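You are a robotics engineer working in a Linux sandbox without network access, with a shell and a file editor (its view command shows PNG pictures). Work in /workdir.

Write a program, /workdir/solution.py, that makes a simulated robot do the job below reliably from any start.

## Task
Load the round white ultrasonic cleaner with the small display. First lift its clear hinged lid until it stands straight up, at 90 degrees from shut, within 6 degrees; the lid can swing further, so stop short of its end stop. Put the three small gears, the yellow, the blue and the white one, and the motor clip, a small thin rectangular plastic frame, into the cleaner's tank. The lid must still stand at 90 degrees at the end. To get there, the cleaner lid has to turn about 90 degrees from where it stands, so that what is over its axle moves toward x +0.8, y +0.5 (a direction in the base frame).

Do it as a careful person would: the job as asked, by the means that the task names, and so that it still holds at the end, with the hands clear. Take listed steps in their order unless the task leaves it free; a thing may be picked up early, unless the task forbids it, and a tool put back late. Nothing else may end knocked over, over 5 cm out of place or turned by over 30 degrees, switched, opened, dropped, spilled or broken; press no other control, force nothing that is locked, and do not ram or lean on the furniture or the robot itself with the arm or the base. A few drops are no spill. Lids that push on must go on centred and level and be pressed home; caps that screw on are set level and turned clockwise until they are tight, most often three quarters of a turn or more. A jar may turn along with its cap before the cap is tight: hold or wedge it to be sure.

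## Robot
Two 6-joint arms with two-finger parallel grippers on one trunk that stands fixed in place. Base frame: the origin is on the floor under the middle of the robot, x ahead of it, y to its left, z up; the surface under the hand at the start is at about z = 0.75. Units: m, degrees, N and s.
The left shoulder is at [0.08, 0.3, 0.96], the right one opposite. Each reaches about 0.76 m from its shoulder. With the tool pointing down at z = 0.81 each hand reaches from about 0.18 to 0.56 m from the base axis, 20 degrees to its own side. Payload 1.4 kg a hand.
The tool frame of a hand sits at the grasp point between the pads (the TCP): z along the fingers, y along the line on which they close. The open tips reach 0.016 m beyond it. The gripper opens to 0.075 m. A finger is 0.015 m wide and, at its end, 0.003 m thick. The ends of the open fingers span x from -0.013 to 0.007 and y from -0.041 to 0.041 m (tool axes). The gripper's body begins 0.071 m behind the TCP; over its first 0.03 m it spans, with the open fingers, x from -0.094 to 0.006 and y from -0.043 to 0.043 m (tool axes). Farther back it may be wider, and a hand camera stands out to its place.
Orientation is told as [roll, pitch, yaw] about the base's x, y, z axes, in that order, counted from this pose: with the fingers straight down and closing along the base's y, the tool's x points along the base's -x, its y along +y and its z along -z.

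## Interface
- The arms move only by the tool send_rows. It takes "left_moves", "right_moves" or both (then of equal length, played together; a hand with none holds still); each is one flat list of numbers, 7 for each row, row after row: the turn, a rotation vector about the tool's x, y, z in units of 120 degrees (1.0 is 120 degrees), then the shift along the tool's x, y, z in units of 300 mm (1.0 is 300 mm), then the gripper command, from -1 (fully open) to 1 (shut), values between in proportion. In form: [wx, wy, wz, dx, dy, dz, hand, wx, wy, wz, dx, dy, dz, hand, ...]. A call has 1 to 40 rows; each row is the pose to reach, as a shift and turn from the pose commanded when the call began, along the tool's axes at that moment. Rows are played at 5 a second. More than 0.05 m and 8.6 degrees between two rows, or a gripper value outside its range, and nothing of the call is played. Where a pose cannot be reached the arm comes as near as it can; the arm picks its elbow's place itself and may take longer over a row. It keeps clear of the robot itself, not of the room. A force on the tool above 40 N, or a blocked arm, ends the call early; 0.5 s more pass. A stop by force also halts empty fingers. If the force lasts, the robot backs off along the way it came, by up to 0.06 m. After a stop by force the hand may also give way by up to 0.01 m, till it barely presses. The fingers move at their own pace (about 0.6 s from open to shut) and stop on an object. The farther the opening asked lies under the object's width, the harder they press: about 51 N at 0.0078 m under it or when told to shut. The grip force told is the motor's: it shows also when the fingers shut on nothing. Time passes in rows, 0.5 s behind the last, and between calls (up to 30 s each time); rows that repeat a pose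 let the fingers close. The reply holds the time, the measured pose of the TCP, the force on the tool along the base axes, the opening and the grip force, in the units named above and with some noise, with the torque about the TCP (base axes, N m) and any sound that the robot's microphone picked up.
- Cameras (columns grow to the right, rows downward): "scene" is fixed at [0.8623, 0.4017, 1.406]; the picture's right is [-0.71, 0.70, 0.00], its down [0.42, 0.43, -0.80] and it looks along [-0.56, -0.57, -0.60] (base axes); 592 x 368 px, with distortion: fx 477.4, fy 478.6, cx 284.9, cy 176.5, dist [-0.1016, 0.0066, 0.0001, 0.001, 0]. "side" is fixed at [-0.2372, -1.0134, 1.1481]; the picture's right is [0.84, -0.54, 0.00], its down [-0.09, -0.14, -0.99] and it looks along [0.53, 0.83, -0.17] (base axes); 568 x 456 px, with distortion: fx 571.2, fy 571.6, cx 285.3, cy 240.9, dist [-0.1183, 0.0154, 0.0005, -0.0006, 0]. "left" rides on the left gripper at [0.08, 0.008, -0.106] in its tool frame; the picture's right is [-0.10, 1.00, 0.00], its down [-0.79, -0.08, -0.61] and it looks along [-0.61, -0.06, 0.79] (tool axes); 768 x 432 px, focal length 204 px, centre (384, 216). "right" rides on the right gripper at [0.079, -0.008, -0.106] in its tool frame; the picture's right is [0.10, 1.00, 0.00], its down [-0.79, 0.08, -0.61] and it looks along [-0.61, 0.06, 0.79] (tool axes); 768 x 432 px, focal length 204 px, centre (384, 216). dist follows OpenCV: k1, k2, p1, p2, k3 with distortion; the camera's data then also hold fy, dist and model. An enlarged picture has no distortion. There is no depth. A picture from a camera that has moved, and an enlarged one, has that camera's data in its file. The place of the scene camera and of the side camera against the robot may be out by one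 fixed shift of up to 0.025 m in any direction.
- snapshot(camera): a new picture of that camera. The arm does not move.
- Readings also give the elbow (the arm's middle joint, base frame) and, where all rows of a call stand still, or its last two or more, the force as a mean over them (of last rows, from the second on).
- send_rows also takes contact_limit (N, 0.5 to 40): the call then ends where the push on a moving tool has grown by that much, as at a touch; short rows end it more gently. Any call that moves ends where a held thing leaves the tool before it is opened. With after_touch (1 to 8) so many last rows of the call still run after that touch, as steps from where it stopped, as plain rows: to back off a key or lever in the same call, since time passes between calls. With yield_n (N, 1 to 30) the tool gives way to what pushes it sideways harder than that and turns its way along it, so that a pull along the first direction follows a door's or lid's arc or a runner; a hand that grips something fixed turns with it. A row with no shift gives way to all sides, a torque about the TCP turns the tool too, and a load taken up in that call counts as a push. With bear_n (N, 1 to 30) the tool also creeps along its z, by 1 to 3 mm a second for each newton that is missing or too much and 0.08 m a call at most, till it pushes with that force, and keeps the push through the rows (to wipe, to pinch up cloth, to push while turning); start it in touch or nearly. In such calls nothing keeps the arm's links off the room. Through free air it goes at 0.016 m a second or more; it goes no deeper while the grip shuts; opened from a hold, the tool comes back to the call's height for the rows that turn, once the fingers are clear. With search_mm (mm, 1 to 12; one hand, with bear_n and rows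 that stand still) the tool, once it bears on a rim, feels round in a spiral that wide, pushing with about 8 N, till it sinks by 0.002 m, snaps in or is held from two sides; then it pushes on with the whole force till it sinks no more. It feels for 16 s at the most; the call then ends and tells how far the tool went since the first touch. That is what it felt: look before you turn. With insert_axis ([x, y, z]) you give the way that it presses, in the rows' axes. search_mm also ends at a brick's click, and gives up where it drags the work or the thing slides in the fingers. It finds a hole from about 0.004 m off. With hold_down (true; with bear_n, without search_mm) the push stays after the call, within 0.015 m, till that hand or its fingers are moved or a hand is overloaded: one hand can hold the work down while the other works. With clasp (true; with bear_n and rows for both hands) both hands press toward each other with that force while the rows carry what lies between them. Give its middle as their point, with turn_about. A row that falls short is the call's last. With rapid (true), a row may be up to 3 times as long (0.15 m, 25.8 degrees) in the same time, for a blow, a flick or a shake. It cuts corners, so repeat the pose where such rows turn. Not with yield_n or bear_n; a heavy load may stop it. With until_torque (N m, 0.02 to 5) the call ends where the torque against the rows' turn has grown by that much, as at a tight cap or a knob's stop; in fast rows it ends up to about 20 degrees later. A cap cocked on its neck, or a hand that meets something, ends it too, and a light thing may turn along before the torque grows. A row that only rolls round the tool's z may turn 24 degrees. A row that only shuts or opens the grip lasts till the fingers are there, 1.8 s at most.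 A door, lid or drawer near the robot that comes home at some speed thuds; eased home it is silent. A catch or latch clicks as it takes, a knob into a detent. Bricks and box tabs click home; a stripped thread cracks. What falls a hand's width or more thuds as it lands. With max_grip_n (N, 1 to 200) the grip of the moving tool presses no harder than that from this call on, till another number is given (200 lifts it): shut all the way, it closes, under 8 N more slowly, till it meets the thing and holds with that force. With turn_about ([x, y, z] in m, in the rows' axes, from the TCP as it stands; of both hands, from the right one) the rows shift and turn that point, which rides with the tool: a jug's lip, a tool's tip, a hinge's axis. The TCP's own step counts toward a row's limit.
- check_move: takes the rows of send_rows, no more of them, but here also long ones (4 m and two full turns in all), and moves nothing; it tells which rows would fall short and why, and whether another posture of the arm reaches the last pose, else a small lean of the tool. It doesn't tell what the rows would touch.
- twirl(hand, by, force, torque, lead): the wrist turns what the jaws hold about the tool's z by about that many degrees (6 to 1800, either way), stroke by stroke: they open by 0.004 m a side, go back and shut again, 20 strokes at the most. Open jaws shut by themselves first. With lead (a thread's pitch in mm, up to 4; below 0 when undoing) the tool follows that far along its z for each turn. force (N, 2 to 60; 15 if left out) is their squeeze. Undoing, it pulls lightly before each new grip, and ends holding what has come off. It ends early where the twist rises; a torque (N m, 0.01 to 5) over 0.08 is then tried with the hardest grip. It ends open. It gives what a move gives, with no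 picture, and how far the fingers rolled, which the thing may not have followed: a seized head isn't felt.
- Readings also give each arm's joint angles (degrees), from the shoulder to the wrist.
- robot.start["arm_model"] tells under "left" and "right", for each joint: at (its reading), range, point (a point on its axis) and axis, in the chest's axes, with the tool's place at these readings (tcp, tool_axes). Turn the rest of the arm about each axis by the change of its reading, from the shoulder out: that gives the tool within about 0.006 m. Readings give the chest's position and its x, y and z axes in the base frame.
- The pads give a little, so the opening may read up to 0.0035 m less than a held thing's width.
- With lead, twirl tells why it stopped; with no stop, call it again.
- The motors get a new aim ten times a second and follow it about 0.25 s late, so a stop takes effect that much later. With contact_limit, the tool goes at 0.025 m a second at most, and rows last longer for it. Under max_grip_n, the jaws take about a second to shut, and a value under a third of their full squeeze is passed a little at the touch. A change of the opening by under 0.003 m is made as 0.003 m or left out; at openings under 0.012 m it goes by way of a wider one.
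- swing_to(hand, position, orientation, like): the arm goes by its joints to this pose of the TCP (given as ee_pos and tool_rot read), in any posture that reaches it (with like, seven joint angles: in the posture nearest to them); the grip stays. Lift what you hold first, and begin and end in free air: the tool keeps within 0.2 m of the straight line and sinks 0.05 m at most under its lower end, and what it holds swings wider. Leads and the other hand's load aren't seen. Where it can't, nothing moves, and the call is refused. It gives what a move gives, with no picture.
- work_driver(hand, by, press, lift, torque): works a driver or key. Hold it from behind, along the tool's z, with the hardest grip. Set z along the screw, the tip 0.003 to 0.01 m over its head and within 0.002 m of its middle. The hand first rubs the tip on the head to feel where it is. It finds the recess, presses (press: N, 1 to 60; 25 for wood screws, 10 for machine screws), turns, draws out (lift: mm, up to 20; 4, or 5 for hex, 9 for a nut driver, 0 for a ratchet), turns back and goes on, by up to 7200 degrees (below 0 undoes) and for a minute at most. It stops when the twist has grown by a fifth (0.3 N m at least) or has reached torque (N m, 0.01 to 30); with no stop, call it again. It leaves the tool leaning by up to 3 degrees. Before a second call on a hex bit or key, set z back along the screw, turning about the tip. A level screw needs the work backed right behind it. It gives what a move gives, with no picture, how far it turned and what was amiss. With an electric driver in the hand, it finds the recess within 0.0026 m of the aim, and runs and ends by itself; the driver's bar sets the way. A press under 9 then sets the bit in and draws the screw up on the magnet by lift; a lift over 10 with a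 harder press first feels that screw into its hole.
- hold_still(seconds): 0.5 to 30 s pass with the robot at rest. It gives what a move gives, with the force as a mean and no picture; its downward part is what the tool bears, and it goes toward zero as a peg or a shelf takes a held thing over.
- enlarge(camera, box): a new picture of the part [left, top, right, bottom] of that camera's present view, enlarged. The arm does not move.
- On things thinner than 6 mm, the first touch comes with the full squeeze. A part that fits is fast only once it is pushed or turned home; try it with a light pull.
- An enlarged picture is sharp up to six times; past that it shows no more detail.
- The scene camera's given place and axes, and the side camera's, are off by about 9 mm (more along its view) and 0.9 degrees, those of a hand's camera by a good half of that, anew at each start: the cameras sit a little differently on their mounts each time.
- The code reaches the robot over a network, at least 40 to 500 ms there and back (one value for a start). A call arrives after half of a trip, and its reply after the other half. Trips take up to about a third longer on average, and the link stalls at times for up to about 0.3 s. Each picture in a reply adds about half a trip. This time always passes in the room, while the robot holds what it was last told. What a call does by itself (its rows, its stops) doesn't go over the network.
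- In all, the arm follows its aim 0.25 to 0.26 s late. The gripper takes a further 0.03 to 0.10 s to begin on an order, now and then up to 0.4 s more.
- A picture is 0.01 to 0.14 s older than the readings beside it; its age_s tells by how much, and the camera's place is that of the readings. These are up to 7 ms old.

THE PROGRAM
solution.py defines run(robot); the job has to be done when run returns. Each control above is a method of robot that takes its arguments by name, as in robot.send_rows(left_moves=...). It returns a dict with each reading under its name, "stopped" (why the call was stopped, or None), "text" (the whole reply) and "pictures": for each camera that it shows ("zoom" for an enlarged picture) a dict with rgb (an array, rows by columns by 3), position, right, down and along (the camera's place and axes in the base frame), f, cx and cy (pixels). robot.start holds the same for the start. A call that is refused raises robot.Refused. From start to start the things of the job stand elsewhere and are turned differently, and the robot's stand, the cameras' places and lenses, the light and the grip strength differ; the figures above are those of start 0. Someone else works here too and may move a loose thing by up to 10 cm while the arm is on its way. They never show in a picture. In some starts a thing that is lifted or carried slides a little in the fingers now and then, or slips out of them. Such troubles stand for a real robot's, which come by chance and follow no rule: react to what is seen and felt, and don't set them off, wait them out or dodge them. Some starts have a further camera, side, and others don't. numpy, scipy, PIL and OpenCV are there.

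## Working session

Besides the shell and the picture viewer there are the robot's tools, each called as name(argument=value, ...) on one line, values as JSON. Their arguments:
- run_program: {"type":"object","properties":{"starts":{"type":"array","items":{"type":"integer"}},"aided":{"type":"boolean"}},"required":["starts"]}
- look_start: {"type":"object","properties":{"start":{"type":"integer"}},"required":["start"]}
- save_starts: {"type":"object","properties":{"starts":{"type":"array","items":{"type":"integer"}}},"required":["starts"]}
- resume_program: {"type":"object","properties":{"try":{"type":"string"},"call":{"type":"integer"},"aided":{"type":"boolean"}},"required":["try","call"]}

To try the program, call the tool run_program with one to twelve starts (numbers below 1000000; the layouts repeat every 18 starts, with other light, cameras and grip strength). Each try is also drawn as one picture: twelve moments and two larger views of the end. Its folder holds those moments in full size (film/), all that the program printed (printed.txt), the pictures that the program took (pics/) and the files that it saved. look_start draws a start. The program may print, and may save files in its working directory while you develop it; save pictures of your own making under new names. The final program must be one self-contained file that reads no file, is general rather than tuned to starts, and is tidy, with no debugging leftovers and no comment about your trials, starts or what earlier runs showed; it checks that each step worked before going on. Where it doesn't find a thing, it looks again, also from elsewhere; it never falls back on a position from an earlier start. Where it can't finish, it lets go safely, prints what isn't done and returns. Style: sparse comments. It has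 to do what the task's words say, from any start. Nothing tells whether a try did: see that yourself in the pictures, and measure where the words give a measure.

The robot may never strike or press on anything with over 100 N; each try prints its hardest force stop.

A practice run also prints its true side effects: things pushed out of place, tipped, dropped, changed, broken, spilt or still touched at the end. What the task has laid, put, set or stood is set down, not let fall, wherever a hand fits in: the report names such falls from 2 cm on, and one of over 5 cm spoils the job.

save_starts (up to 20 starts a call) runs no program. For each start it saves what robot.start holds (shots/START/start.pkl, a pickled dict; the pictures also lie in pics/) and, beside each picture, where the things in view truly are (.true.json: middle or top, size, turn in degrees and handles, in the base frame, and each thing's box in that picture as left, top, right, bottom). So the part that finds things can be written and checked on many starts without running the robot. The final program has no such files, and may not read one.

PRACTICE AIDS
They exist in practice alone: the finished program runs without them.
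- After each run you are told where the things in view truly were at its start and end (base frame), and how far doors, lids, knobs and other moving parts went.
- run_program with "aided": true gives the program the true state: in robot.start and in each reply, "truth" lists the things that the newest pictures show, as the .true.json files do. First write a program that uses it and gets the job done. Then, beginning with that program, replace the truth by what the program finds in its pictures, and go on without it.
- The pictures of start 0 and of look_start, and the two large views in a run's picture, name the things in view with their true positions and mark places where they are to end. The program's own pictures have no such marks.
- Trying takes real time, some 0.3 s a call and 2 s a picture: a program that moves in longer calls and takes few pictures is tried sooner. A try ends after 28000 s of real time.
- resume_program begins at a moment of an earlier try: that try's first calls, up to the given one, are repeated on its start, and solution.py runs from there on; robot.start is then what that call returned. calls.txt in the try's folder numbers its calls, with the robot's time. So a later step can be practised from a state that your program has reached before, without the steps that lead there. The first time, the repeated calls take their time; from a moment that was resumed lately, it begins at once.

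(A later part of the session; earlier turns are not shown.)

```bash
cd /workdir; cat src/a_geom.py src/b_calib.py src/c_hand.py src/d_arm.py
```

```text
"""Open the ultrasonic cleaner's lid to 90 degrees and set three gears and the motor clip into its tank."""
from contextlib import suppress
from functools import cached_property, lru_cache

import cv2
import numpy as np
from scipy import ndimage
from scipy.spatial import cKDTree
from scipy.spatial.transform import Rotation

TABLE, TABLE_STEP = 0.75, 0.005
UP = np.array([0.0, 0.0, 1.0])
DOWNWARD = np.diag([-1.0, 1.0, -1.0])
JOINTS = [0, 1, 3, 4, 5, 6]
RANDOM = np.random.default_rng(0)


class Trouble(Exception):
    """A step that could not be done."""


class Hopeless(Trouble):
    """A step that another try is unlikely to help with."""


def unit(v):
    return v / np.linalg.norm(v, axis=-1, keepdims=True)


def turn(vector):
    return Rotation.from_rotvec(vector).as_matrix()


def turn_of(matrix):
    return Rotation.from_matrix(matrix).as_rotvec()


def squared_up(matrix):
    u, _, v = np.linalg.svd(matrix)
    return u @ v


def heading(v):
    return np.degrees(np.arctan2(v[1], v[0]))


def along(degrees):
    a = np.radians(degrees)
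    return np.stack([np.cos(a), np.sin(a), 0 * a], -1)


def attitude(yaw, tilt):
    """Tool axes with level jaws, the fingers leaning out by tilt toward the heading yaw."""
    yaw, tilt = np.broadcast_arrays(yaw, tilt)
    angles = np.stack([0 * yaw, -tilt, yaw], -1)
    return Rotation.from_euler("xyz", angles, degrees=True).as_matrix() @ DOWNWARD


def skew(v):
    return np.cross(np.eye(3), np.asarray(v)[..., None, :])


class Chain:
    """Kinematics of one arm; joint angles may come in batches."""

    def __init__(self, model, chest, axes):
        self.home = np.radians(model["at"])[JOINTS]
        self.low, self.high = np.radians(model["range"])[JOINTS].T
        self.points = chest + np.array(model["point"])[JOINTS] @ axes
        self.axes = unit(np.array(model["axis"])[JOINTS] @ axes)
        self.tcp = chest + np.array(model["tcp"]) @ axes
        self.tool = squared_up((np.array(model["tool_axes"]) @ axes).T)
        upper, fore = self.points[2] - self.points[1], self.points[3] - self.points[2]
        straight = self.home[2] - np.arccos(unit(upper) @ unit(fore))
        self.low, self.high = self.low + np.radians(2.5), self.high - np.radians(2.5)
        self.low[2] = straight + np.radians(6)
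        self.skews = skew(self.axes)

    def frames(self, q):
        """TCP, tool axes, and each joint's place and axis."""
        d = np.asarray(q) - self.home
        rot, shift = np.eye(3), np.zeros(d.shape[:-1] + (3,))
        points, axes = [], []
        for j, k in enumerate(self.skews):
            points.append(rot @ self.points[j] + shift)
            axes.append(rot @ self.axes[j] + 0 * shift)
            a = d[..., j, None, None]
            rot = rot @ (np.eye(3) + np.sin(a) * k + (1 - np.cos(a)) * (k @ k))
            shift = points[-1] - rot @ self.points[j]
        return rot @ self.tcp + shift, rot @ self.tool, np.stack(points, -2), np.stack(axes, -2)

    @staticmethod
    def jacobian(p, points, axes):
        return np.concatenate([np.cross(axes, p[..., None, :] - points), axes], -1).swapaxes(-1, -2)

    def solve(self, p, rot, q=None, frames=None, rounds=30):
        """Joint angles for poses, and whether they reach them."""
        p, rot = np.asarray(p, float), np.asarray(rot)
        shape = np.broadcast_shapes(p.shape[:-1], rot.shape[:-2])
        p = np.broadcast_to(p, shape + (3,)).reshape(-1, 3)
        rot = np.broadcast_to(rot, shape + (3, 3)).reshape(-1, 3, 3)
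        q = np.broadcast_to(self.home if q is None else q, shape + (6,)).reshape(-1, 6).copy()
        scale = np.array([1, 1, 1, 0.15, 0.15, 0.15])
        for _ in range(rounds):
            at, axes_now, points, axes = (frames or self.frames)(q)
            miss = np.hstack([p - at, turn_of(rot @ axes_now.swapaxes(1, 2))]) * scale
            reached = np.abs(miss).max(1) < 1e-4
            if reached.all():
                break
            jac = self.jacobian(at, points, axes) * scale[:, None]
            jt = jac.swapaxes(1, 2)
            step = np.linalg.solve(jt @ jac + 2e-5 * np.eye(6), jt @ miss[..., None])[..., 0]
            step /= np.maximum(1, np.abs(step).max(1, keepdims=True) / 0.4)
            q = np.clip(q + step, self.low, self.high)
        return q.reshape(shape + (6,)), reached.reshape(shape)


def plane_grid(centre, half, step, z):
    n = int(round(half / step))
    offsets = np.arange(-n, n + 1) * step
    x, y = np.meshgrid(centre[0] + offsets, centre[1] + offsets, indexing="ij")
    return np.stack([x, y, np.full_like(x, z)], -1)


def climb(score, start, spread, rounds=12, count=100):
    """The values near start with the best score; score takes a batch of them."""
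    best, spread = np.array(start, float), np.array(spread, float)
    for _ in range(rounds):
        tried = best + spread * RANDOM.normal(size=(count, len(best)))
        tried = tried[np.argsort(-score(tried))[:count // 10]]
        best, spread = tried.mean(0), 0.55 * spread + 0.45 * tried.std(0)
    return best, score(best[None])[0]


# Errors of one arm: its joints' offsets, sag and play, the camera's mount, and the places of its base and its tool.
OFFSET, SAG, PLAY, MOUNT, BASE, TOOL = slice(0, 6), slice(6, 10), 10, slice(11, 17), slice(17, 23), slice(23, 26)
ERROR_MEAN = np.r_[[0] * 6, -0.02, -0.012, -0.07, -0.07, -0.002, [0] * 15]
ERROR_SIZE = np.r_[[0.04] * 6, 0.006, 0.008, 0.015, 0.04, 0.0005, np.repeat([0.005, 0.01, 0.006, 0.01, 0.003], 3)]
VIEW_SLACK = np.array([0.0005] * 3 + [0.0018] * 3)


class Model:
    """Where one hand and its camera truly are, given the joint readings."""

    def __init__(self, chain):
        self.chain = chain
        self.errors, self.expected = ERROR_MEAN.copy(), ERROR_MEAN.copy()
        self.last_way = np.zeros(6)
        self.tips_seen = []

    def loads(self, q, last_way=None):
        """The levers of the hand's weight about the joints that sag, and the side of its play that each joint is on."""
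        p, rot, points, axes = self.chain.frames(q)
        levers = np.cross(axes, (p + rot @ [-0.03, 0, -0.09])[..., None, :] - points)[..., 2]
        return levers[..., 1:5], np.clip((self.last_way if last_way is None else last_way) + levers / 0.004, -1, 1)

    def frames(self, q, last_way=None):
        e = self.errors
        levers, sides = self.loads(q, last_way)
        bent = q + e[OFFSET] + e[PLAY] * sides
        bent[..., 1:5] += e[SAG] * levers
        p, rot, points, axes = self.chain.frames(bent)
        lean, foot = turn(e[BASE][3:]), self.chain.points[0]
        shift = foot + e[BASE][:3] - lean @ foot
        return (p + rot @ e[TOOL]) @ lean.T + shift, lean @ rot, points @ lean.T + shift, axes @ lean.T

    def solve(self, p, rot, q=None):
        return self.chain.solve(p, rot, q, self.frames)

    def mount(self, errors=None):
        e = (self.errors if errors is None else errors)[MOUNT]
        return self.camera_place + e[:3], turn(e[3:]) @ self.camera_axes

    def camera(self, q, last_way=None):
        """The camera's place and axes, and how they change with the errors."""
        p, rot, points, axes = self.frames(q, last_way)
        place, mounted = self.mount()
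        place = p + rot @ place
        jac = np.zeros((6, len(ERROR_SIZE)))
        jac[:, OFFSET] = self.chain.jacobian(place, points, axes)
        levers, sides = self.loads(q, last_way)
        jac[:, SAG] = jac[:, 1:5] * levers
        jac[:, PLAY] = jac[:, OFFSET] @ sides
        jac[:, MOUNT] = np.kron(np.eye(2), rot)
        jac[:3, TOOL], jac[:, BASE] = rot, np.eye(6)
        jac[:3, BASE][:, 3:] = -skew(place - self.chain.points[0])
        return place, rot @ mounted, jac

    def tip_misses(self, errors):
        """How far the fingertips are seen from where the mount puts them, in standard errors."""
        place, axes = self.mount(errors)
        local = (np.array([tip for tip, _ in self.tips_seen]) - place) @ axes
        return (local[:, :2] / local[:, 2:] - [ray[:2] for _, ray in self.tips_seen]).ravel() / 0.0008


class View:
    """One standpoint of a hand's camera."""

    def __init__(self, model, q, opening):
        self.model, self.q, self.last_way, self.opening = model, q, model.last_way, opening
        self.slack = np.zeros(6)
        self.links = 0
        self.update()

    def update(self):
        place, axes, self.jac = self.model.camera(self.q, self.last_way)
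        self.place, self.axes = place + self.slack[:3], turn(self.slack[3:]) @ axes

    def on_plane(self, rays, z=TABLE):
        d = rays @ self.axes.T
        return self.place + d * (z - self.place[2]) / np.minimum(d[..., 2:], -1e-3)


def chroma(rgb):
    v = np.log(rgb.astype(np.float32) + 6)
    return np.stack([v[..., 0] - v[..., 1], v[..., 1] - v[..., 2]], -1)


class Picture:
    """A picture, seen from its view's best known camera pose."""

    def __init__(self, data, view):
        self.rgb, self.view = np.ascontiguousarray(data["rgb"]), view
        self.k = np.array([[data["f"], 0, data["cx"] - 0.5], [0, data["f"], data["cy"] - 0.5], [0, 0, 1]])

    def project(self, points):
        local = (points - self.view.place) @ self.view.axes
        return local[..., :2] / np.maximum(local[..., 2:], 1e-4) * self.k[0, 0] + self.k[:2, 2]

    def rays(self, uv):
        return np.concatenate([(uv - self.k[:2, 2]) / self.k[0, 0], np.ones(uv.shape[:-1] + (1,))], -1)

    def sample(self, image, points, outside=np.nan):
        """Values of an image of this picture at a two-dimensional array of points."""
        uv = np.clip(self.project(points), -9, 9999).astype(np.float32)
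        return cv2.remap(np.asarray(image, np.float32), uv[..., 0], uv[..., 1], cv2.INTER_LINEAR, borderValue=[outside] * 3)

    @cached_property
    def hidden(self):
        """Where the hand is in the way."""
        place, axes = self.view.model.mount()
        mask = np.zeros(self.rgb.shape[:2], np.uint8)
        for part in hand_parts(self.view.opening):
            local = ((part[:, None] + 0.002 * np.vstack([np.eye(3), -np.eye(3)])).reshape(-1, 3) - place) @ axes
            uv = local[:, :2] / local[:, 2:] * self.k[0, 0] + self.k[:2, 2]
            cv2.fillConvexPoly(mask, cv2.convexHull(np.round(uv).astype(np.int32)), 1)
        return mask > 0

    @cached_property
    def shade(self):
        grey = cv2.GaussianBlur(self.rgb[..., :2].mean(2, dtype=np.float32), (0, 0), 0.7)
        return np.where(self.hidden, np.nan, np.log(grey + 10)).astype(np.float32)

    @property
    @lru_cache(2)
    def tint(self):
        """Red over green and green over blue, against the table's."""
        return chroma(cv2.GaussianBlur(self.rgb.astype(np.float32), (0, 0), 1.1)) - self.view.model.wood

    @property
    @lru_cache(2)
    def foreign(self):
        """From 0 on bare table to 1 on anything of another colour."""
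        red, green = np.moveaxis(self.tint, -1, 0)
        off = np.maximum(np.abs(red - 0.35 * green) / 0.1, np.abs(green) / 0.2) + 2 * (self.shade < 3.5)
        return np.where(self.hidden, np.nan, np.clip(off - 0.5, 0, 1)).astype(np.float32)

    @cached_property
    def wood(self):
        return cv2.medianBlur((self.foreign < 0.5).astype(np.uint8), 3)


def bare_table(pictures):
    """A grid on the table's plane, and where the pictures show wood; with no pictures, everywhere."""
    grid = plane_grid((0.5, 0), 0.4, TABLE_STEP, TABLE)
    wood = np.array([p.sample(p.wood, grid) for p in pictures]).reshape(-1, *grid.shape[:2])
    return grid, (wood > 0.9).sum(0) >= np.maximum(min(2, len(wood)), 0.3 * np.isfinite(wood).sum(0))


def wood_colour(pictures, earlier):
    """The commonest warm tint in a camera's pictures, where the other camera's earlier ones show the table."""
    grid, bare = bare_table(earlier)
    tints = np.vstack([p.sample(chroma(cv2.blur(p.rgb, (5, 5))), grid)[bare] for p in pictures])
    counts, red, green = np.histogram2d(*tints.T, bins=60, range=[[-0.15, 0.5], [0.2, 0.7]])
    i, j = np.unravel_index(ndimage.gaussian_filter(counts, 2).argmax(), counts.shape)
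    return np.float32([red[i:i + 2].mean(), green[j:j + 2].mean()])


def find_fingertips(pictures):
    """Each open fingertip and its ray: the fingers are what stays dark while the view changes."""
    first = pictures[0]
    place, axes = first.view.model.mount()
    steady = np.sort([p.rgb[..., 0] for p in pictures], 0)[-2]
    seen = []
    for side in (-1, 1):
        tip = np.array([0.0055, side * (first.view.opening / 2 + 0.0015), 0.016])
        local = (tip - place) @ axes
        corner = np.round((first.k @ local)[:2] / local[2]).astype(int) - 45
        patch = steady[corner[1]:corner[1] + 100, corner[0]:corner[0] + 90]
        patch = cv2.resize(patch, None, fx=4, fy=4, interpolation=cv2.INTER_LINEAR)
        level = cv2.threshold(patch, 0, 1, cv2.THRESH_OTSU)[0]
        labels, _ = ndimage.label(patch < level)
        finger = labels == np.bincount(labels[-1], minlength=2)[1:].argmax() + 1
        rows, columns = np.nonzero(finger)
        if len(rows) and rows.min() > 0:
            apex = np.array([columns[rows < rows.min() + 6].mean(), rows.min()])
            seen.append((tip, first.rays(corner + (apex + 0.5) / 4 - 0.5)))
    return seen


class Calibration:
    """Finds the arms' errors from the table's grain, matched between views of the hands' cameras."""

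    def __init__(self, models):
        self.models, self.views, self.links, self.anchors = models, [], [], {}
        self.sift = cv2.SIFT_create(2500, contrastThreshold=0.01, edgeThreshold=15)

    def find_features(self, picture):
        view, step = picture.view, 0.0007
        height = view.place[2] - TABLE
        ahead = view.axes[:, 2] * [1, 1, 0]
        grid = plane_grid(view.place + 0.6 * height * ahead, min(0.28, 0.06 + 1.1 * height), step, TABLE)
        usable = picture.sample(picture.wood, grid) > 0.9
        distance = np.linalg.norm(grid - view.place, axis=-1)
        depth = (grid - view.place) @ view.axes[:, 2]
        usable &= (depth * distance / (height * picture.k[0, 0]) < 0.0025) & (distance < 2.3 * height)
        grey = np.log(picture.sample(picture.rgb.sum(2, dtype=np.float32), grid, 0) + 15)
        weight = usable.astype(np.float32)
        grey -= cv2.GaussianBlur(grey * weight, (0, 0), 8) / (cv2.GaussianBlur(weight, (0, 0), 8) + 1e-6)
        grey = np.clip(128 + 500 * grey * weight, 0, 255).astype(np.uint8)
        found = self.sift.detect(grey, cv2.erode(usable.astype(np.uint8), np.ones((9, 9))))
        upright = [cv2.KeyPoint(*k.pt, k.size, 0, k.response, k.octave) for k in {k.pt: k for k in found}.values()]
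        view.rays, view.looks, view.focal = np.zeros((0, 3)), None, picture.k[0, 0]
        if len(upright) > 20:
            upright, view.looks = self.sift.compute(grey, upright)
            spots = grid[0, 0] + np.array([[k.pt[1], k.pt[0], 0] for k in upright]) * step
            view.rays = picture.rays(picture.project(spots))

    def match(self, a, b, reach):
        pa, pb = a.on_plane(a.rays)[:, :2], b.on_plane(b.rays)[:, :2]
< truncated lines 341-382 >
...d."""
        now, then = np.array([(v.place, place) for v, place in self.anchors.items()]).swapaxes(0, 1) * [1, 1, 0]
        spread = now - now.mean(0)
        twist = np.cross(spread, then).sum(0) / (spread ** 2).sum()
        for m in self.models:
            step = np.r_[(then - now).mean(0) + np.cross(twist, m.chain.points[0] - now.mean(0)), twist]
            m.errors[BASE] += step
            m.expected[BASE] += step
        for v in self.views:
            v.update()

    @staticmethod
    def transfer(a, b, rays_a, rays_b):
        """Pixel misses in view b of table points of view a, and their change with both poses."""
        spots = a.on_plane(rays_a)
        da, db = spots - a.place, spots - b.place
        local = db @ b.axes
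        flat = local[:, :2] / local[:, 2:]
        lens = np.concatenate([np.broadcast_to(np.eye(2), (len(flat), 2, 2)), -flat[..., None]], 2)
        lens = b.focal * lens / local[:, 2, None, None] @ b.axes.T
        slide = lens @ (np.eye(3) - (da / da[:, 2:])[..., None] * UP)
        jac = np.concatenate([slide, -slide @ skew(da), -lens, lens @ skew(db)], 2)
        return b.focal * (flat - rays_b[:, :2]), jac

    def adjust(self):
        n = len(ERROR_SIZE)
        sizes = np.r_[np.tile(ERROR_SIZE, len(self.models)), np.tile(VIEW_SLACK, len(self.views))]
        means = np.concatenate([m.expected for m in self.models] + [np.zeros(6 * len(self.views))])
        first = n * len(self.models)
        slot = {v: slice(6 * i, 6 * i + 6) for i, v in enumerate(self.views)}
        for soft in (8, 3, 1, 0.6, 0.5, 0.5):
            poses = np.zeros((6 * len(self.views), len(sizes)))
            poses[:, first:] = np.eye(len(poses))
            for v in self.views:
                poses[slot[v], n * self.models.index(v.model):][:, :n] = v.jac
            normal, pull = np.zeros((len(poses), len(poses))), np.zeros(len(poses))
            for a, b, rays_a, rays_b in self.links:
                miss, jac = self.transfer(a, b, rays_a, rays_b)
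                weight = np.repeat(1.5 / (1 + (miss ** 2).sum(1) / soft ** 2) ** 2, 2)
                index, jac = np.r_[slot[a], slot[b]], jac.reshape(-1, 12)
                normal[np.ix_(index, index)] += jac.T * weight @ jac
                pull[index] += jac.T @ (weight * miss.ravel())
            values = np.concatenate([m.errors for m in self.models] + [v.slack for v in self.views])
            trust = sizes ** -2.0
            trust[first:] /= np.repeat(1 + (values[first:] ** 2 * trust[first:]).reshape(-1, 6).sum(1) / 12, 6)
            normal = poses.T @ normal @ poses + np.diag(trust)
            pull = poses.T @ pull + (values - means) * trust
            for i, m in enumerate(self.models):
                if m.tips_seen:
                    miss = m.tip_misses(m.errors)
                    jac = np.array([m.tip_misses(m.errors + d) - miss for d in 1e-6 * np.eye(n)]) / 1e-6
                    normal[n * i:n * i + n, n * i:n * i + n] += jac @ jac.T
                    pull[n * i:n * i + n] += jac @ miss
            values -= np.linalg.solve(normal, pull)
            for i, m in enumerate(self.models):
                m.errors = values[n * i:n * i + n].copy()
            for v in self.views:
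                v.slack = values[first:][slot[v]].copy()
                v.update()


# A finger's outline in the tool's x and z, with its thickness there.
FINGER = np.array([[0.007, 0.016, 0.003], [-0.005, 0.016, 0.003], [0.007, -0.012, 0.008], [-0.033, -0.012, 0.008],
                   [0.007, -0.033, 0.017], [-0.055, -0.033, 0.017], [0.007, -0.05, 0.025], [-0.097, -0.05, 0.025],
                   [0.007, -0.068, 0.025], [-0.097, -0.068, 0.025]])


def box(low, high):
    return np.array(np.meshgrid(*zip(low, high))).reshape(3, -1).T


def hand_parts(opening):
    """Corners of the hand's convex pieces in the tool frame."""
    parts = []
    for side in (-1, 1):
        for k in range(0, len(FINGER) - 2, 2):
            x, z, thick = FINGER[k:k + 4].T
            parts.append(np.vstack([np.c_[x, side * (opening / 2 + t), z] for t in (0 * thick, thick)]))
    return parts + [box((-0.097, -0.043, -0.09), (0.007, 0.043, -0.062)), box((-0.073, -0.029, -0.15), (-0.015, 0.029, -0.09))]


def hand_points(opening):
    """Points on the fingers, the gripper's body and the camera in the tool frame, for one or many openings."""
    levels = np.array([16, 13, 9, 4, -3, -12, -19, -26, -33, -37, -41, -45, -50, -68]) / 1000
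    back, front = (np.stack([np.interp(levels, edge[:, 1], column) for column in edge.T], 1)
                   for edge in (FINGER[-2::-2], FINGER[::-2]))
    x, z, thick = np.vstack([back, (back + front) / 2, front]).T
    fingers = np.vstack([np.c_[x, side * t, z] for side in (-1, 1) for t in (0 * thick, thick)])
    body = np.array(np.meshgrid(np.linspace(-0.097, 0.007, 5), np.linspace(-0.043, 0.043, 4), [-0.09, -0.062]))
    stalk = np.linspace([0, 0, -0.1], [0.07, 0, -0.118], 5)
    camera = np.array(np.meshgrid([0.074, 0.104], [-0.02, 0, 0.02], [-0.136, -0.106]))
    knob = box((-0.093, -0.015, -0.115), (-0.075, 0.015, -0.1))
    shut = np.vstack([fingers, body.reshape(3, -1).T, stalk, camera.reshape(3, -1).T, knob[::2]])
    travel = np.zeros_like(shut)
    travel[:len(fingers), 1] = np.repeat([-0.5, 0.5], len(fingers) // 2)
    return shut + np.multiply.outer(opening, travel)


def pinch_offset(rot):
    """From the TCP to the spot that the pads close over when the fingertips stand on the table."""
    corners = np.array([[0.007, 0, 0.004], [0.007, 0, 0.013], [0.005, 0, 0.016], [-0.004, 0, 0.016], [-0.012, 0, 0.008]])
    tip = np.vstack([np.linspace(a, b, int(np.linalg.norm(b - a) / 0.0004)) for a, b in zip(corners, corners[1:])])
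    tip = tip @ rot.swapaxes(-1, -2)
    lowest = tip[..., 2:].min(-2)
    near = tip[..., 2:] < lowest[..., None, :] + 0.003
    return np.concatenate([(tip[..., :2] * near).sum(-2) / near.sum(-2), lowest], -1)


OPEN, EMPTY, NOTHING = 0.075, 0.002, np.zeros((0, 3))
JOINT_LAG = np.radians([0.18, 0.62, 0.45, 0.22, 0.35, 0.2])
ASTRAY = np.radians(4)
WIDE = (128, 0, 640, 288)


def camera_pose(data):
    return np.array(data["position"], float), squared_up(np.c_[data["right"], data["down"], data["along"]])


class Arm:
    """One arm: its moves, made in joint space with the joints' friction allowed for, and its camera."""

    def __init__(self, robot, side):
        self.robot, self.side, start = robot, side, robot.start
        self.chain = Chain(start["arm_model"][side], np.array(start["chest position"]), np.array(start["chest axes"]))
        self.model = Model(self.chain)
        place, axes = camera_pose(start["pictures"][side])
        self.model.camera_place = self.chain.tool.T @ (place - self.chain.tcp)
        self.model.camera_axes = self.chain.tool.T @ axes
        self.q, self.in_step = self.chain.home.copy(), True
        self.read(start)
        self.aim, self.asked, self.load = self.q.copy(), OPEN, NOTHING
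        self.view = self.way_out = None

    def read(self, reply):
        self.reply = reply
        self.opening = reply[self.side + "_grip_width"]
        self.angles = np.radians(reply[self.side + "_joint angles"])[JOINTS]
        rot = Rotation.from_euler("xyz", reply[self.side + "_tool_rot"], degrees=True).as_matrix() @ DOWNWARD
        self.fuse(np.array(reply[self.side + "_ee_pos"]), rot, 1500)

    def fuse(self, p, rot, turn_weight):
        """Joint angles from their coarse readings and the finer reading of the pose."""
        q, weight = self.angles.copy(), np.r_[[1e4] * 3, [turn_weight] * 3, [1500] * 6]
        for _ in range(2):
            at, axes_now, points, axes = self.chain.frames(q)
            miss = np.r_[p - at, turn_of(rot @ axes_now.T), self.angles - q]
            jac = np.vstack([self.chain.jacobian(at, points, axes), np.eye(6)])
            q += np.linalg.lstsq(jac * weight[:, None], miss * weight, rcond=None)[0]
        self.model.last_way = np.clip(self.model.last_way + (q - self.q) / 0.002, -1, 1)
        self.q = q

    def pose(self):
        return self.model.frames(self.q)[:2]

    def send(self, aims, opening=None, **options):
        """Play one row for each set of joint angles."""
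        self.asked = self.asked if opening is None else opening
        aims = np.vstack([self.aim, np.clip(aims, self.chain.low - 0.03, self.chain.high + 0.03)])
        while (too_long := np.flatnonzero(self.strides(aims, 0.046, 0.14) > 1)).size:
            aims = np.insert(aims, too_long + 1, (aims[too_long] + aims[too_long + 1]) / 2, 0)
        for batch in np.split(aims[1:], range(40, len(aims) - 1, 40)):
            self.play(batch, **options)
        if np.abs(self.aim - self.q).max() > ASTRAY:
            self.play(np.tile(self.aim, (8, 1)))
        if np.abs(self.aim - self.q).max() > ASTRAY:
            self.aim, self.in_step = self.q.copy(), False
            raise Trouble("the arm did not follow")

    def play(self, aims, **options):
        p0, rot0, _, _ = self.chain.frames(self.aim)
        p, rot, _, _ = self.chain.frames(aims)
        grip = np.full(len(p), np.clip(1 - 2 * self.asked / OPEN, -1, 1))
        rows = np.c_[np.degrees(turn_of(rot0.T @ rot)) / 120, (p - p0) @ rot0 / 0.3, grip]
        self.read(self.robot.send_rows(**{self.side + "_moves": rows.ravel().tolist()}, **options))
        self.aim = aims[-1]
        if self.reply["stopped"]:
            self.aim, self.in_step = self.q.copy(), False
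            raise Trouble("the arm was stopped: " + self.reply["stopped"])
        if len(self.load) and self.opening < EMPTY:
            raise Trouble("the fingers have lost their hold")

    def strides(self, path, shift, swing):
        """The steps of a path in units of a shift or a swing of the tool, whichever gives more."""
        p, rot, _, _ = self.chain.frames(path)
        turned = np.linalg.norm(turn_of(rot[1:] @ rot[:-1].swapaxes(1, 2)), axis=1)
        return np.maximum(np.linalg.norm(np.diff(p, axis=0), axis=1) / shift, turned / swing)

    def regain_step(self):
        """After a stop the commanded pose is unknown: command the present one anew."""
        aim = self.q.copy()
        p, rot, _, _ = self.chain.frames(aim)
        angles = Rotation.from_matrix(rot @ DOWNWARD).as_euler("xyz", degrees=True)
        self.read(self.robot.swing_to(hand=self.side, position=p.tolist(), orientation=angles.tolist(),
                                      like=list(self.reply[self.side + "_joint angles"])))
        self.aim, self.in_step = aim, True

    def follow(self, path, speed=0.03, opening=None, **options):
        """Go through the joint angles of path, easing in and out, at most speed metres a row."""
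        path = np.vstack([self.q, path])
        fine = np.vstack([path[:1]] + [np.linspace(a, b, 13)[1:] for a, b in zip(path, path[1:])])
        cost = np.maximum(self.strides(fine, speed, min(0.115, 9 * speed)), np.abs(np.diff(fine, axis=0)).max(1) / 0.13)
        clock = np.r_[0, np.cumsum(cost + 1e-9)]
        count = int(np.ceil(clock[-1])) + 2
        pace = np.minimum(np.minimum(np.arange(1, count + 1), np.arange(count, 0, -1)) / 3, 1)
        while pace.sum() < clock[-1]:
            pace = np.insert(pace, len(pace) // 2, 1)
        ticks = np.cumsum(pace) / pace.sum() * clock[-1]
        wanted = np.stack([np.interp(ticks, clock, column) for column in fine.T], 1)
        lead, aims = np.clip((self.aim - self.q) / JOINT_LAG, -1, 1), []
        for before, now in zip(np.vstack([self.q, wanted]), wanted):
            lead = np.clip(lead + (now - before) / 0.002, -1, 1)
            aims.append(now + lead * JOINT_LAG)
        self.send(np.array(aims + aims[-1:]), opening, **options)

    def reach(self, p, rot):
        """Joint angles for poses in the arm's usual posture, and whether they reach them."""
        seed = self.chain.home + np.zeros(np.shape(p)[:-1] + (1,))
        out = p - self.chain.points[0]
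        seed[..., 0] = np.arctan2(out[..., 1], out[..., 0])
        return self.model.solve(p, rot, seed)

    def straight(self, p, rot, start=None):
        """Joint angles along the straight way to a pose."""
        start = self.q if start is None else start
        p0, rot0, _, _ = self.model.frames(start)
        swing = turn_of(rot @ rot0.T)
        n = int(max(np.linalg.norm(p - p0) / 0.01, np.linalg.norm(swing) / 0.08)) + 1
        share = np.arange(1, n + 1)[:, None] / n
        return self.model.solve(p0 + share * (p - p0), turn(share * swing) @ rot0, start)[0]

    def go(self, p, rot, speed, opening=None):
        self.follow(self.straight(p, rot), speed, opening)

    def close_in(self, p, rot, back, within, press=0.0):
        """Go straight to a pose; where friction leaves the tool off it, go back a little and aim beyond."""
        bias = np.zeros(3)
        for attempt in range(5):
            self.go(p + bias - press * unit(back), rot, 0.008)
            miss = p - self.pose()[0]
            miss[2] *= not press
            if np.linalg.norm(miss @ rot / within) < 1 + 0.15 * attempt:
                return
            if attempt and np.linalg.norm(miss) > 0.012:
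                break
            bias += 0.6 * np.clip(miss, -0.004, 0.004)
            self.go(p + bias + back, rot, 0.012)
        raise Trouble("the hand does not get to its place")

    def set_jaws(self, opening, rows=3, **options):
        """The joints are eased first: under strain the hand would slide as the fingers move."""
        self.send(np.tile(self.q, (2, 1)))
        self.send(np.tile(self.aim, (rows, 1)), opening, **options)

    def look(self, window):
        """A picture of a window of the camera's field, taken at rest."""
        for _ in range(3):
            data = self.robot.enlarge(camera=self.side, box=[float(v) for v in window])["pictures"]["zoom"]
            place, axes = camera_pose(data)
            rot, before = axes @ self.model.camera_axes.T, self.q
            self.fuse(place - rot @ self.model.camera_place, rot, 3000)
            if np.abs(self.q - before).max() < 0.002:
                break
        return Picture(data, View(self.model, self.q, self.opening))

    def look_at(self, point, radius):
        """An enlarged picture of a ball around a point, taken from the place of the last wide one."""
        local = (point - self.view.place) @ self.view.axes
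        centre = np.array([384, 216]) + 204 * local[:2] / max(local[2], 0.02)
        half = np.clip(204 * radius * np.linalg.norm(local) / max(local[2], 0.02) ** 2, 36, 200) * np.array([16 / 9, 1])
        centre = np.clip(centre, half, [768, 432] - half)
        picture = self.look((*(centre - half), *(centre + half)))
        picture.view.slack = self.view.slack
        picture.view.update()
        return picture

    def drift(self, p):
        """How far the hand, near the last view, truly is from where the model puts it."""
        return self.view.slack[:3] + np.cross(self.view.slack[3:], p - self.view.place)
```

```bash
cd /workdir; cat src/e_cleaner.py src/f_parts.py
```

```text
# The cleaner, measured from the middle of its rim with x toward the lid's tab.
BODY, MOUTH, LID, RIM, DEPTH = 0.066, 0.053, 0.063, 0.088, 0.057
LID_ANGLES = np.arange(0, 108, 0.5)
BAND = (-0.0154, -0.0084)
PIVOT = np.array([-0.069, 0, 0.003])
TAB = np.array([[0.0597, -0.0127, 0.001], [0.0762, 0.0127, 0.005]])
HINGE = np.array([[-0.073, -0.013, 0.001], [-0.055, 0.013, 0.006]])
DISPLAY = np.array([[0.0747, -0.0363, -0.052], [0.095, 0.0055, -0.052]])
PANEL = np.array([[0.05, -0.047, -RIM], [0.103, 0.044, -0.049]])


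def outline(corners, eye, count=8):
    """Points round a flat box as it is seen from eye, and the outward directions across the view."""
    middle, half = corners.mean(0), (corners[1] - corners[0]) / 2
    out = np.repeat([[1, 0, 0], [-1, 0, 0], [0, 1, 0], [0, -1, 0]], count, 0)
    edge = np.cross(UP, out)
    points = middle + half * (out + edge * np.tile(np.linspace(-0.8, 0.8, count), 4)[:, None])
    across = unit(np.cross(edge, points - eye))
    across *= np.where((across * out).sum(1, keepdims=True) < 0, -1, 1)
    return points + half * UP * np.sign(across), across


def contrast(picture, points, across, width, full=0.5):
    """How much lighter the picture is on the side that across points to, from -1 to 1."""
    light, dark = (picture.sample(picture.shade, points + side * width * across) for side in (1, -1))
    return np.tanh((light - dark) / full)


def band_spots(pictures):
    """The likeliest places of the cleaner, by its dark band, best first."""
    step = 0.003
    grid = plane_grid((0.5, 0), 0.45, step, TABLE + RIM + np.mean(BAND))
    i, j = np.indices(grid.shape[:2], dtype=np.float32)
    votes = 0
    for p in pictures:
        below, band, above = (p.sample(p.shade, grid + z * UP) for z in (-0.008, 0, 0.008))
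        ridge = np.nan_to_num(np.clip(np.minimum(below, above) - band, -0.1, 0.4))
        facing = np.arctan2(p.view.place[1] - grid[..., 1], p.view.place[0] - grid[..., 0])
        angles = (np.float32(facing + a) for a in np.radians(np.arange(-60, 61, 5)))
        seen = sum(cv2.remap(ridge, j + BODY / step * np.sin(a), i + BODY / step * np.cos(a), cv2.INTER_LINEAR)
                   for a in angles)
        votes = votes + np.maximum(seen / 25, 0) ** 2
    peaks = (votes == ndimage.maximum_filter(votes, 21)) & (votes > max(0.015, 0.4 * votes.max()))
    return grid[peaks][np.argsort(-votes[peaks])][:3]


class Cleaner:
    """The cleaner's pose and its lid's angle, fitted to edges in pictures."""

    def __init__(self, spot, angle):
        self.pose = np.array([spot[0], spot[1], TABLE + RIM, 0, 0, 0])
        self.angle = angle

    @staticmethod
    def axes_of(pose):
        return turn(pose[..., 3:] * [1, 1, 0]) @ turn(pose[..., 3:] * UP)

    @property
    def middle(self):
        return self.pose[:3]

    @property
    def axes(self):
        return self.axes_of(self.pose)

    def lid_frame(self, angle):
        """Origin and axes that carry the shut lid's measures to this angle."""
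        swing = turn(np.radians(angle)[..., None] * [0, -1, 0])
        return self.middle + (PIVOT - swing @ PIVOT) @ self.axes.T, self.axes @ swing

    @property
    def floor(self):
        return self.middle - DEPTH * self.axes[:, 2]

    def angle_of(self, point):
        """The angle at which the lid's plane passes through a point."""
        x, _, z = (point - self.middle) @ self.axes - PIVOT
        return np.degrees(np.arctan2(z, x))

    def edges(self, picture, fittings):
        """The edges that a picture should show: points, directions across, and whether their sign is known."""
        eye = (picture.view.place - self.middle) @ self.axes
        ring = along(np.arange(0, 360, 5))
        near = ring[ring @ eye > BODY + 0.015]
        edges = [(near * BODY + z * UP, 0 * near + side * UP, True) for z, side in zip(BAND, (-1, 1))]
        edges.append((ring * MOUTH, 0.7 * ring, False))
        if fittings:
            points, across = outline(DISPLAY, eye, 12)
            to_eye = (eye - points) / (eye - points)[:, 2:]
            sight = points[:, None] + to_eye[:, None] * np.linspace(0, -DISPLAY[0, 2], 8)[:, None]
            seen = np.linalg.norm(sight[..., :2], axis=-1).min(1) > BODY + 0.002
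            edges.append((points[seen], across[seen], True))
            if self.angle < 1:
                edges += [(*outline(corners, eye), True) for corners in (TAB, HINGE)]
        return [edge for edge in edges if len(edge[0])]

    def scorer(self, pictures, widths, fittings=True):
        """A function that tells how well poses near the present one agree with the pictures."""
        expected = [(picture, edge) for picture in pictures for edge in self.edges(picture, fittings)]

        def score(poses):
            axes, total = self.axes_of(poses).swapaxes(1, 2), 0
            for picture, (points, across, signed) in expected:
                for width in widths:
                    seen = contrast(picture, poses[:, None, :3] + points @ axes, across @ axes, width)
                    total = total + np.nansum(seen - 0.15 if signed else 0.5 * np.abs(seen) - 0.1, 1)
            return total / len(widths) - 0.5 * ((poses[:, 3:5] / 0.03) ** 2).sum(1)
        return score

    def fit(self, pictures):
        """Find the pose from a rough place. Gives the score for each picture."""
        for widths, size in (((0.002, 0.004), 0.003), ((0.0007, 0.002), 0.001), ((0.0006, 0.0015), 0.0005)):
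            self.pose = climb(self.scorer(pictures, widths, False), self.pose, size * np.array([1, 1, 1, 10, 10, 0]))[0]
        yaws, scores = np.radians(np.arange(0, 360, 10)), []
        for yaw in yaws:
            self.pose[5] = yaw
            poses = self.pose + np.radians(np.arange(-5, 5.0))[:, None] * np.eye(6)[5]
            scores.append(self.scorer(pictures, (0.001, 0.002))(poses).max())
        self.pose[5] = yaws[np.argmax(scores)]
        self.pose, score = climb(self.scorer(pictures, (0.0008, 0.002)), self.pose, [0] * 5 + [0.06], 8, 50)
        return score / len(pictures)

    def shift_seen(self, picture):
        """How far off its place a picture shows the cleaner, or None if it is not there."""
        score = self.scorer([picture], (0.0008, 0.002))

        def plausible(poses):
            return score(poses) - ((poses - self.pose) ** 2).sum(1) / 0.0025 ** 2
        pose, total = climb(plausible, self.pose, [0.003] * 3 + [0] * 3, 14, 200)
        return (pose - self.pose)[:3] if total > 4 else None

    def lid_scores(self, picture, shift):
        """How well a picture shows the lid's dark tab at each of the lid's angles."""
        aside, scores = shift + np.linspace(-0.005, 0.005, 11)[:, None, None] * self.axes[:, 1], []
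        for origin, axes in zip(*self.lid_frame(LID_ANGLES)):
            points, across = outline(TAB, (picture.view.place - shift - origin) @ axes)
            seen = contrast(picture, aside + origin + points @ axes.T, across @ axes.T, 0.0012, 0.4)
            sides = np.nan_to_num(seen).reshape(len(aside), 4, -1).mean(2)
            scores.append((sides.mean(1) + sides.min(1)).max())
        return np.array(scores)

    def distance(self, points, lid=True):
        """Signed distance of points from the cleaner."""
        local = (points - self.middle) @ self.axes
        r, z = np.hypot(local[..., 0], local[..., 1]), local[..., 2]
        wall = np.maximum(r - BODY, MOUTH + 0.05 * np.minimum(z, 0) - r)
        gaps = [corner_distance(wall, z), corner_distance(r - BODY, z + DEPTH), box_distance(local, PANEL),
                box_distance(local, HINGE)]
        if lid:
            gaps.append(self.lid_distance(points, self.angle))
        return np.min(gaps, 0)

    def lid_distance(self, points, angle, tab=True):
        origin, axes = self.lid_frame(angle)
        local = (points - origin[..., None, :]) @ axes
        disc = corner_distance(np.hypot(local[..., 0], local[..., 1]) - LID, np.abs(local[..., 2] - 0.0035) - 0.0035)
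        return np.minimum(disc, box_distance(local, TAB)) if tab else disc


def corner_distance(*beyond):
    """Signed distance from a solid, given how far points lie beyond each of its square sides."""
    return np.sqrt(sum(np.maximum(b, 0) ** 2 for b in beyond)) + np.minimum(np.max(beyond, 0), 0)


def box_distance(points, corners):
    return corner_distance(*np.moveaxis(np.maximum(corners[0] - points, points - corners[1]), -1, 0))


# For each gear: its teeth, the radius at which they show best, and the range of its green-over-blue tint.
GEARS = {"yellow gear": (31, 0.0084, (-0.17, 1.5)), "blue gear": (26, 0.0073, (-1.8, -0.5)),
         "white gear": (29, 0.0079, (-0.55, -0.24))}
CLIP = "motor clip"
PARTS = [*GEARS, CLIP]
BARS, CLIP_HALF = np.array([0.0165, 0.012]), np.array([0.0205, 0.016])
DISC_TOP, BAR_TOP, TANK_STEP = 0.003, 0.0045, 0.0005


class Sighting:
    """A part seen in a picture; the clip's yaw is the heading of its long sides."""

    def __init__(self, name, place, score, yaw=0.0):
        self.name, self.place, self.score, self.yaw = name, place, score, yaw
        self.picture, self.tumbled = None, False

    def half_width(self, direction):
        if self.name != CLIP:
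            return GEARS[self.name][1] + 0.0006 + 0 * direction[..., 0]
        return np.abs(direction @ along(np.array([self.yaw, self.yaw + 90])).T) @ CLIP_HALF

    def fills(self, opening, direction):
        """Whether jaws that have shut along a direction stand as they do with a full hold on the part."""
        least = CLIP_HALF[1] - 0.001 if self.name == CLIP else GEARS[self.name][1]
        return (0.004 if self.tumbled else 2 * least - 0.0012) < opening < 2 * self.half_width(direction) + 0.003

    def pinches(self, count):
        """Random spots for a narrow grip, the hand's headings there, and half the width to span."""
        if self.name != CLIP:
            return self.place, RANDOM.uniform(0, 360, count), self.half_width(UP)
        side = RANDOM.integers(4, size=count)
        out, aside = self.yaw + 90 * side, RANDOM.uniform(-0.007, 0.007, (count, 1))
        spots = self.place + BARS[side % 2, None] * along(out) + aside * along(out + 90)
        return spots, out + RANDOM.normal(RANDOM.choice([-90, 90], count), 10), 0.004

    def corners(self, margin=0.0):
        """Points that enclose the part."""
        if self.name == CLIP:
            half = np.r_[CLIP_HALF + 2 * margin, 0]
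            ring = box(-half, half)[::2] @ turn(np.radians(self.yaw) * UP).T
        else:
            ring = along(np.arange(0, 360, 45)) * (GEARS[self.name][1] + 0.001 + margin)
        return np.vstack([self.place + ring + z * UP for z in (0, 0.007)])


def offsets(half, step):
    return plane_grid((0, 0), half, step, 0)[..., :2]


def mean_over(image, where):
    return cv2.filter2D(image, -1, np.float32(where / where.sum()))


def frame_kernel(yaw, step, gap, width):
    """Weights that take the mean beside the clip's bars from the mean on them, inside and outside."""
    xy = offsets(0.024 + gap, step) @ along(np.array([yaw, yaw + 90]))[:, :2].T
    beyond = (np.abs(xy) - BARS).max(-1)
    on, inner, outer = (np.exp(-((beyond - d) / width) ** 2) for d in (0, -gap, gap))
    return np.float32(on / on.sum() - inner / inner.sum()), np.float32(on / on.sum() - outer / outer.sum())


def tint_fits(name, tint):
    low, high = GEARS[name][2]
    red, green = np.moveaxis(tint, -1, 0)
    return np.clip(1 + np.minimum(green - low, high - green) / 0.1, 0, 1) * (red < 0.15 * np.maximum(green, 0))


def peaks(name, scores, grid, least, yaws=None):
    top = (scores == cv2.dilate(scores, np.ones((25, 25)))) & (scores > least)
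    floor = np.array([1, 1, 0])
    return [Sighting(name, grid[i, j] * floor + TABLE * UP, scores[i, j], 0 if yaws is None else yaws[i, j])
            for i, j in np.argwhere(top)[:20]]


def glimpses(picture, centre, half):
    """Things on the table that have the size, shape and colour of one of the parts."""
    step = 0.001
    grid = plane_grid(centre, half, step, TABLE + DISC_TOP)
    foreign = np.nan_to_num(picture.sample(picture.foreign, grid), nan=0.5)
    tint = picture.sample(picture.tint, grid, 0)
    shade = picture.sample(np.nan_to_num(picture.shade), grid, 0)
    r = np.linalg.norm(offsets(0.015, step), axis=-1)
    disc, core, ring = r < 0.0068, r < 0.005, (r > 0.0115) & (r < 0.0145)
    blob = mean_over(foreign, disc) - mean_over(foreign, ring)
    lighter = mean_over(shade, core) - mean_over(shade, ring)
    found = []
    for name in GEARS:
        bright = np.clip((lighter + (1.0 if name == "blue gear" else 0.35)) / 0.3, 0, 1)
        found += peaks(name, np.float32(blob * bright * tint_fits(name, mean_over(tint, core))), grid, 0.35)
    yaws = np.arange(0, 180, 10)
    kernels = (frame_kernel(yaw, step, 0.0055, 0.0012) for yaw in yaws)
    frames = np.array([np.minimum(*(cv2.filter2D(foreign, -1, k) for k in pair)) for pair in kernels])
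    return found + peaks(CLIP, frames.max(0), grid, 0.35, yaws[frames.argmax(0)])


def toothed(picture, name, centre, half):
    """The place near centre that best shows this gear's teeth and colour."""
    teeth, radius, _ = GEARS[name]
    step = 0.00025
    grid = plane_grid(centre, half + 0.01, step, centre[2] + DISC_TOP)
    shade = picture.sample(picture.shade, grid)
    seen = np.float32(np.isfinite(shade))
    shade = np.nan_to_num(shade)
    shade = seen * np.tanh((shade - cv2.blur(shade, (9, 9)) / (cv2.blur(seen, (9, 9)) + 1e-6)) / 0.2)
    xy = offsets(0.01, step)
    r, angle = np.linalg.norm(xy, axis=-1), np.arctan2(xy[..., 1], xy[..., 0])
    rim = np.exp(-((r - radius) / 0.0005) ** 2)
    waves = (cv2.filter2D(shade, -1, np.float32(rim * wave(teeth * angle) / rim.sum())) for wave in (np.cos, np.sin))
    scores = np.hypot(*waves) * tint_fits(name, mean_over(picture.sample(picture.tint, grid, 0), r < 0.005))
    scores[np.linalg.norm((grid - centre)[..., :2], axis=-1) > half] = 0
    best = np.unravel_index(scores.argmax(), scores.shape)
    return Sighting(name, grid[best] - DISC_TOP * UP, 2.5 * scores[best])


def framed(picture, centre, half):
    """The place near centre that best shows the clip's four bars."""
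    step = 0.0005
    grid = plane_grid(centre, half + 0.028, step, centre[2] + BAR_TOP)
    layers = [picture.sample(picture.shade, grid) / 0.5, picture.sample(picture.tint[..., 1], grid) / 0.3]
    layers = [np.nan_to_num(layer, nan=np.nanmedian(layer)) for layer in layers if np.isfinite(layer).any()]
    best = Sighting(CLIP, centre, 0)
    for yaw in np.arange(0, 180, 4):
        kernels = frame_kernel(yaw, step, 0.0028, 0.0006)
        sides = [[cv2.filter2D(layer, -1, k) for k in kernels] for layer in layers]
        scores = sum((np.maximum(np.minimum(a, b), np.minimum(-a, -b)) for a, b in sides), 0 * grid[..., 0])
        scores[np.linalg.norm((grid - centre)[..., :2], axis=-1) > half] = 0
        if scores.max() > best.score:
            best = Sighting(CLIP, grid[np.unravel_index(scores.argmax(), scores.shape)] - BAR_TOP * UP, scores.max(), yaw)
    return best


def locate(picture, name, centre, half):
    """The best sighting of a part that lies at the height of centre and near it, in an enlarged picture."""
    return framed(picture, centre, half) if name == CLIP else toothed(picture, name, centre, half)


def covering(picture, floor):
    """A grid on the tank's floor, and where edges that run more than one way show that something lies on it."""
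    grid = plane_grid(floor, 0.05, TANK_STEP, floor[2] + DISC_TOP)
    rgb = cv2.GaussianBlur(picture.rgb.astype(np.float32), (0, 0), 1.2)
    rgb[picture.hidden] = np.nan
    dx, dy = np.gradient(np.sqrt(picture.sample(rgb, grid) + 10), axis=(0, 1))
    power = (dx ** 2 + dy ** 2).sum(2)
    full = power + 20 * np.median(np.nan_to_num(power, nan=0.01)) + 0.02
    xx, xy, yy = (cv2.GaussianBlur(np.nan_to_num(v.sum(2) / full), (0, 0), 4) for v in (dx * dx, dx * dy, dy * dy))
    covered = (xx + yy) / 2 - np.hypot((xx - yy) / 2, xy) > 0.07
    return grid, covered & (np.linalg.norm((grid - floor)[..., :2], axis=-1) < 0.048)


def patches(mask):
    """What is left of a mask on the tank's floor without its thin pieces."""
    return ndimage.binary_opening(mask, np.linalg.norm(offsets(0.003, TANK_STEP), axis=-1) < 0.0031)
```

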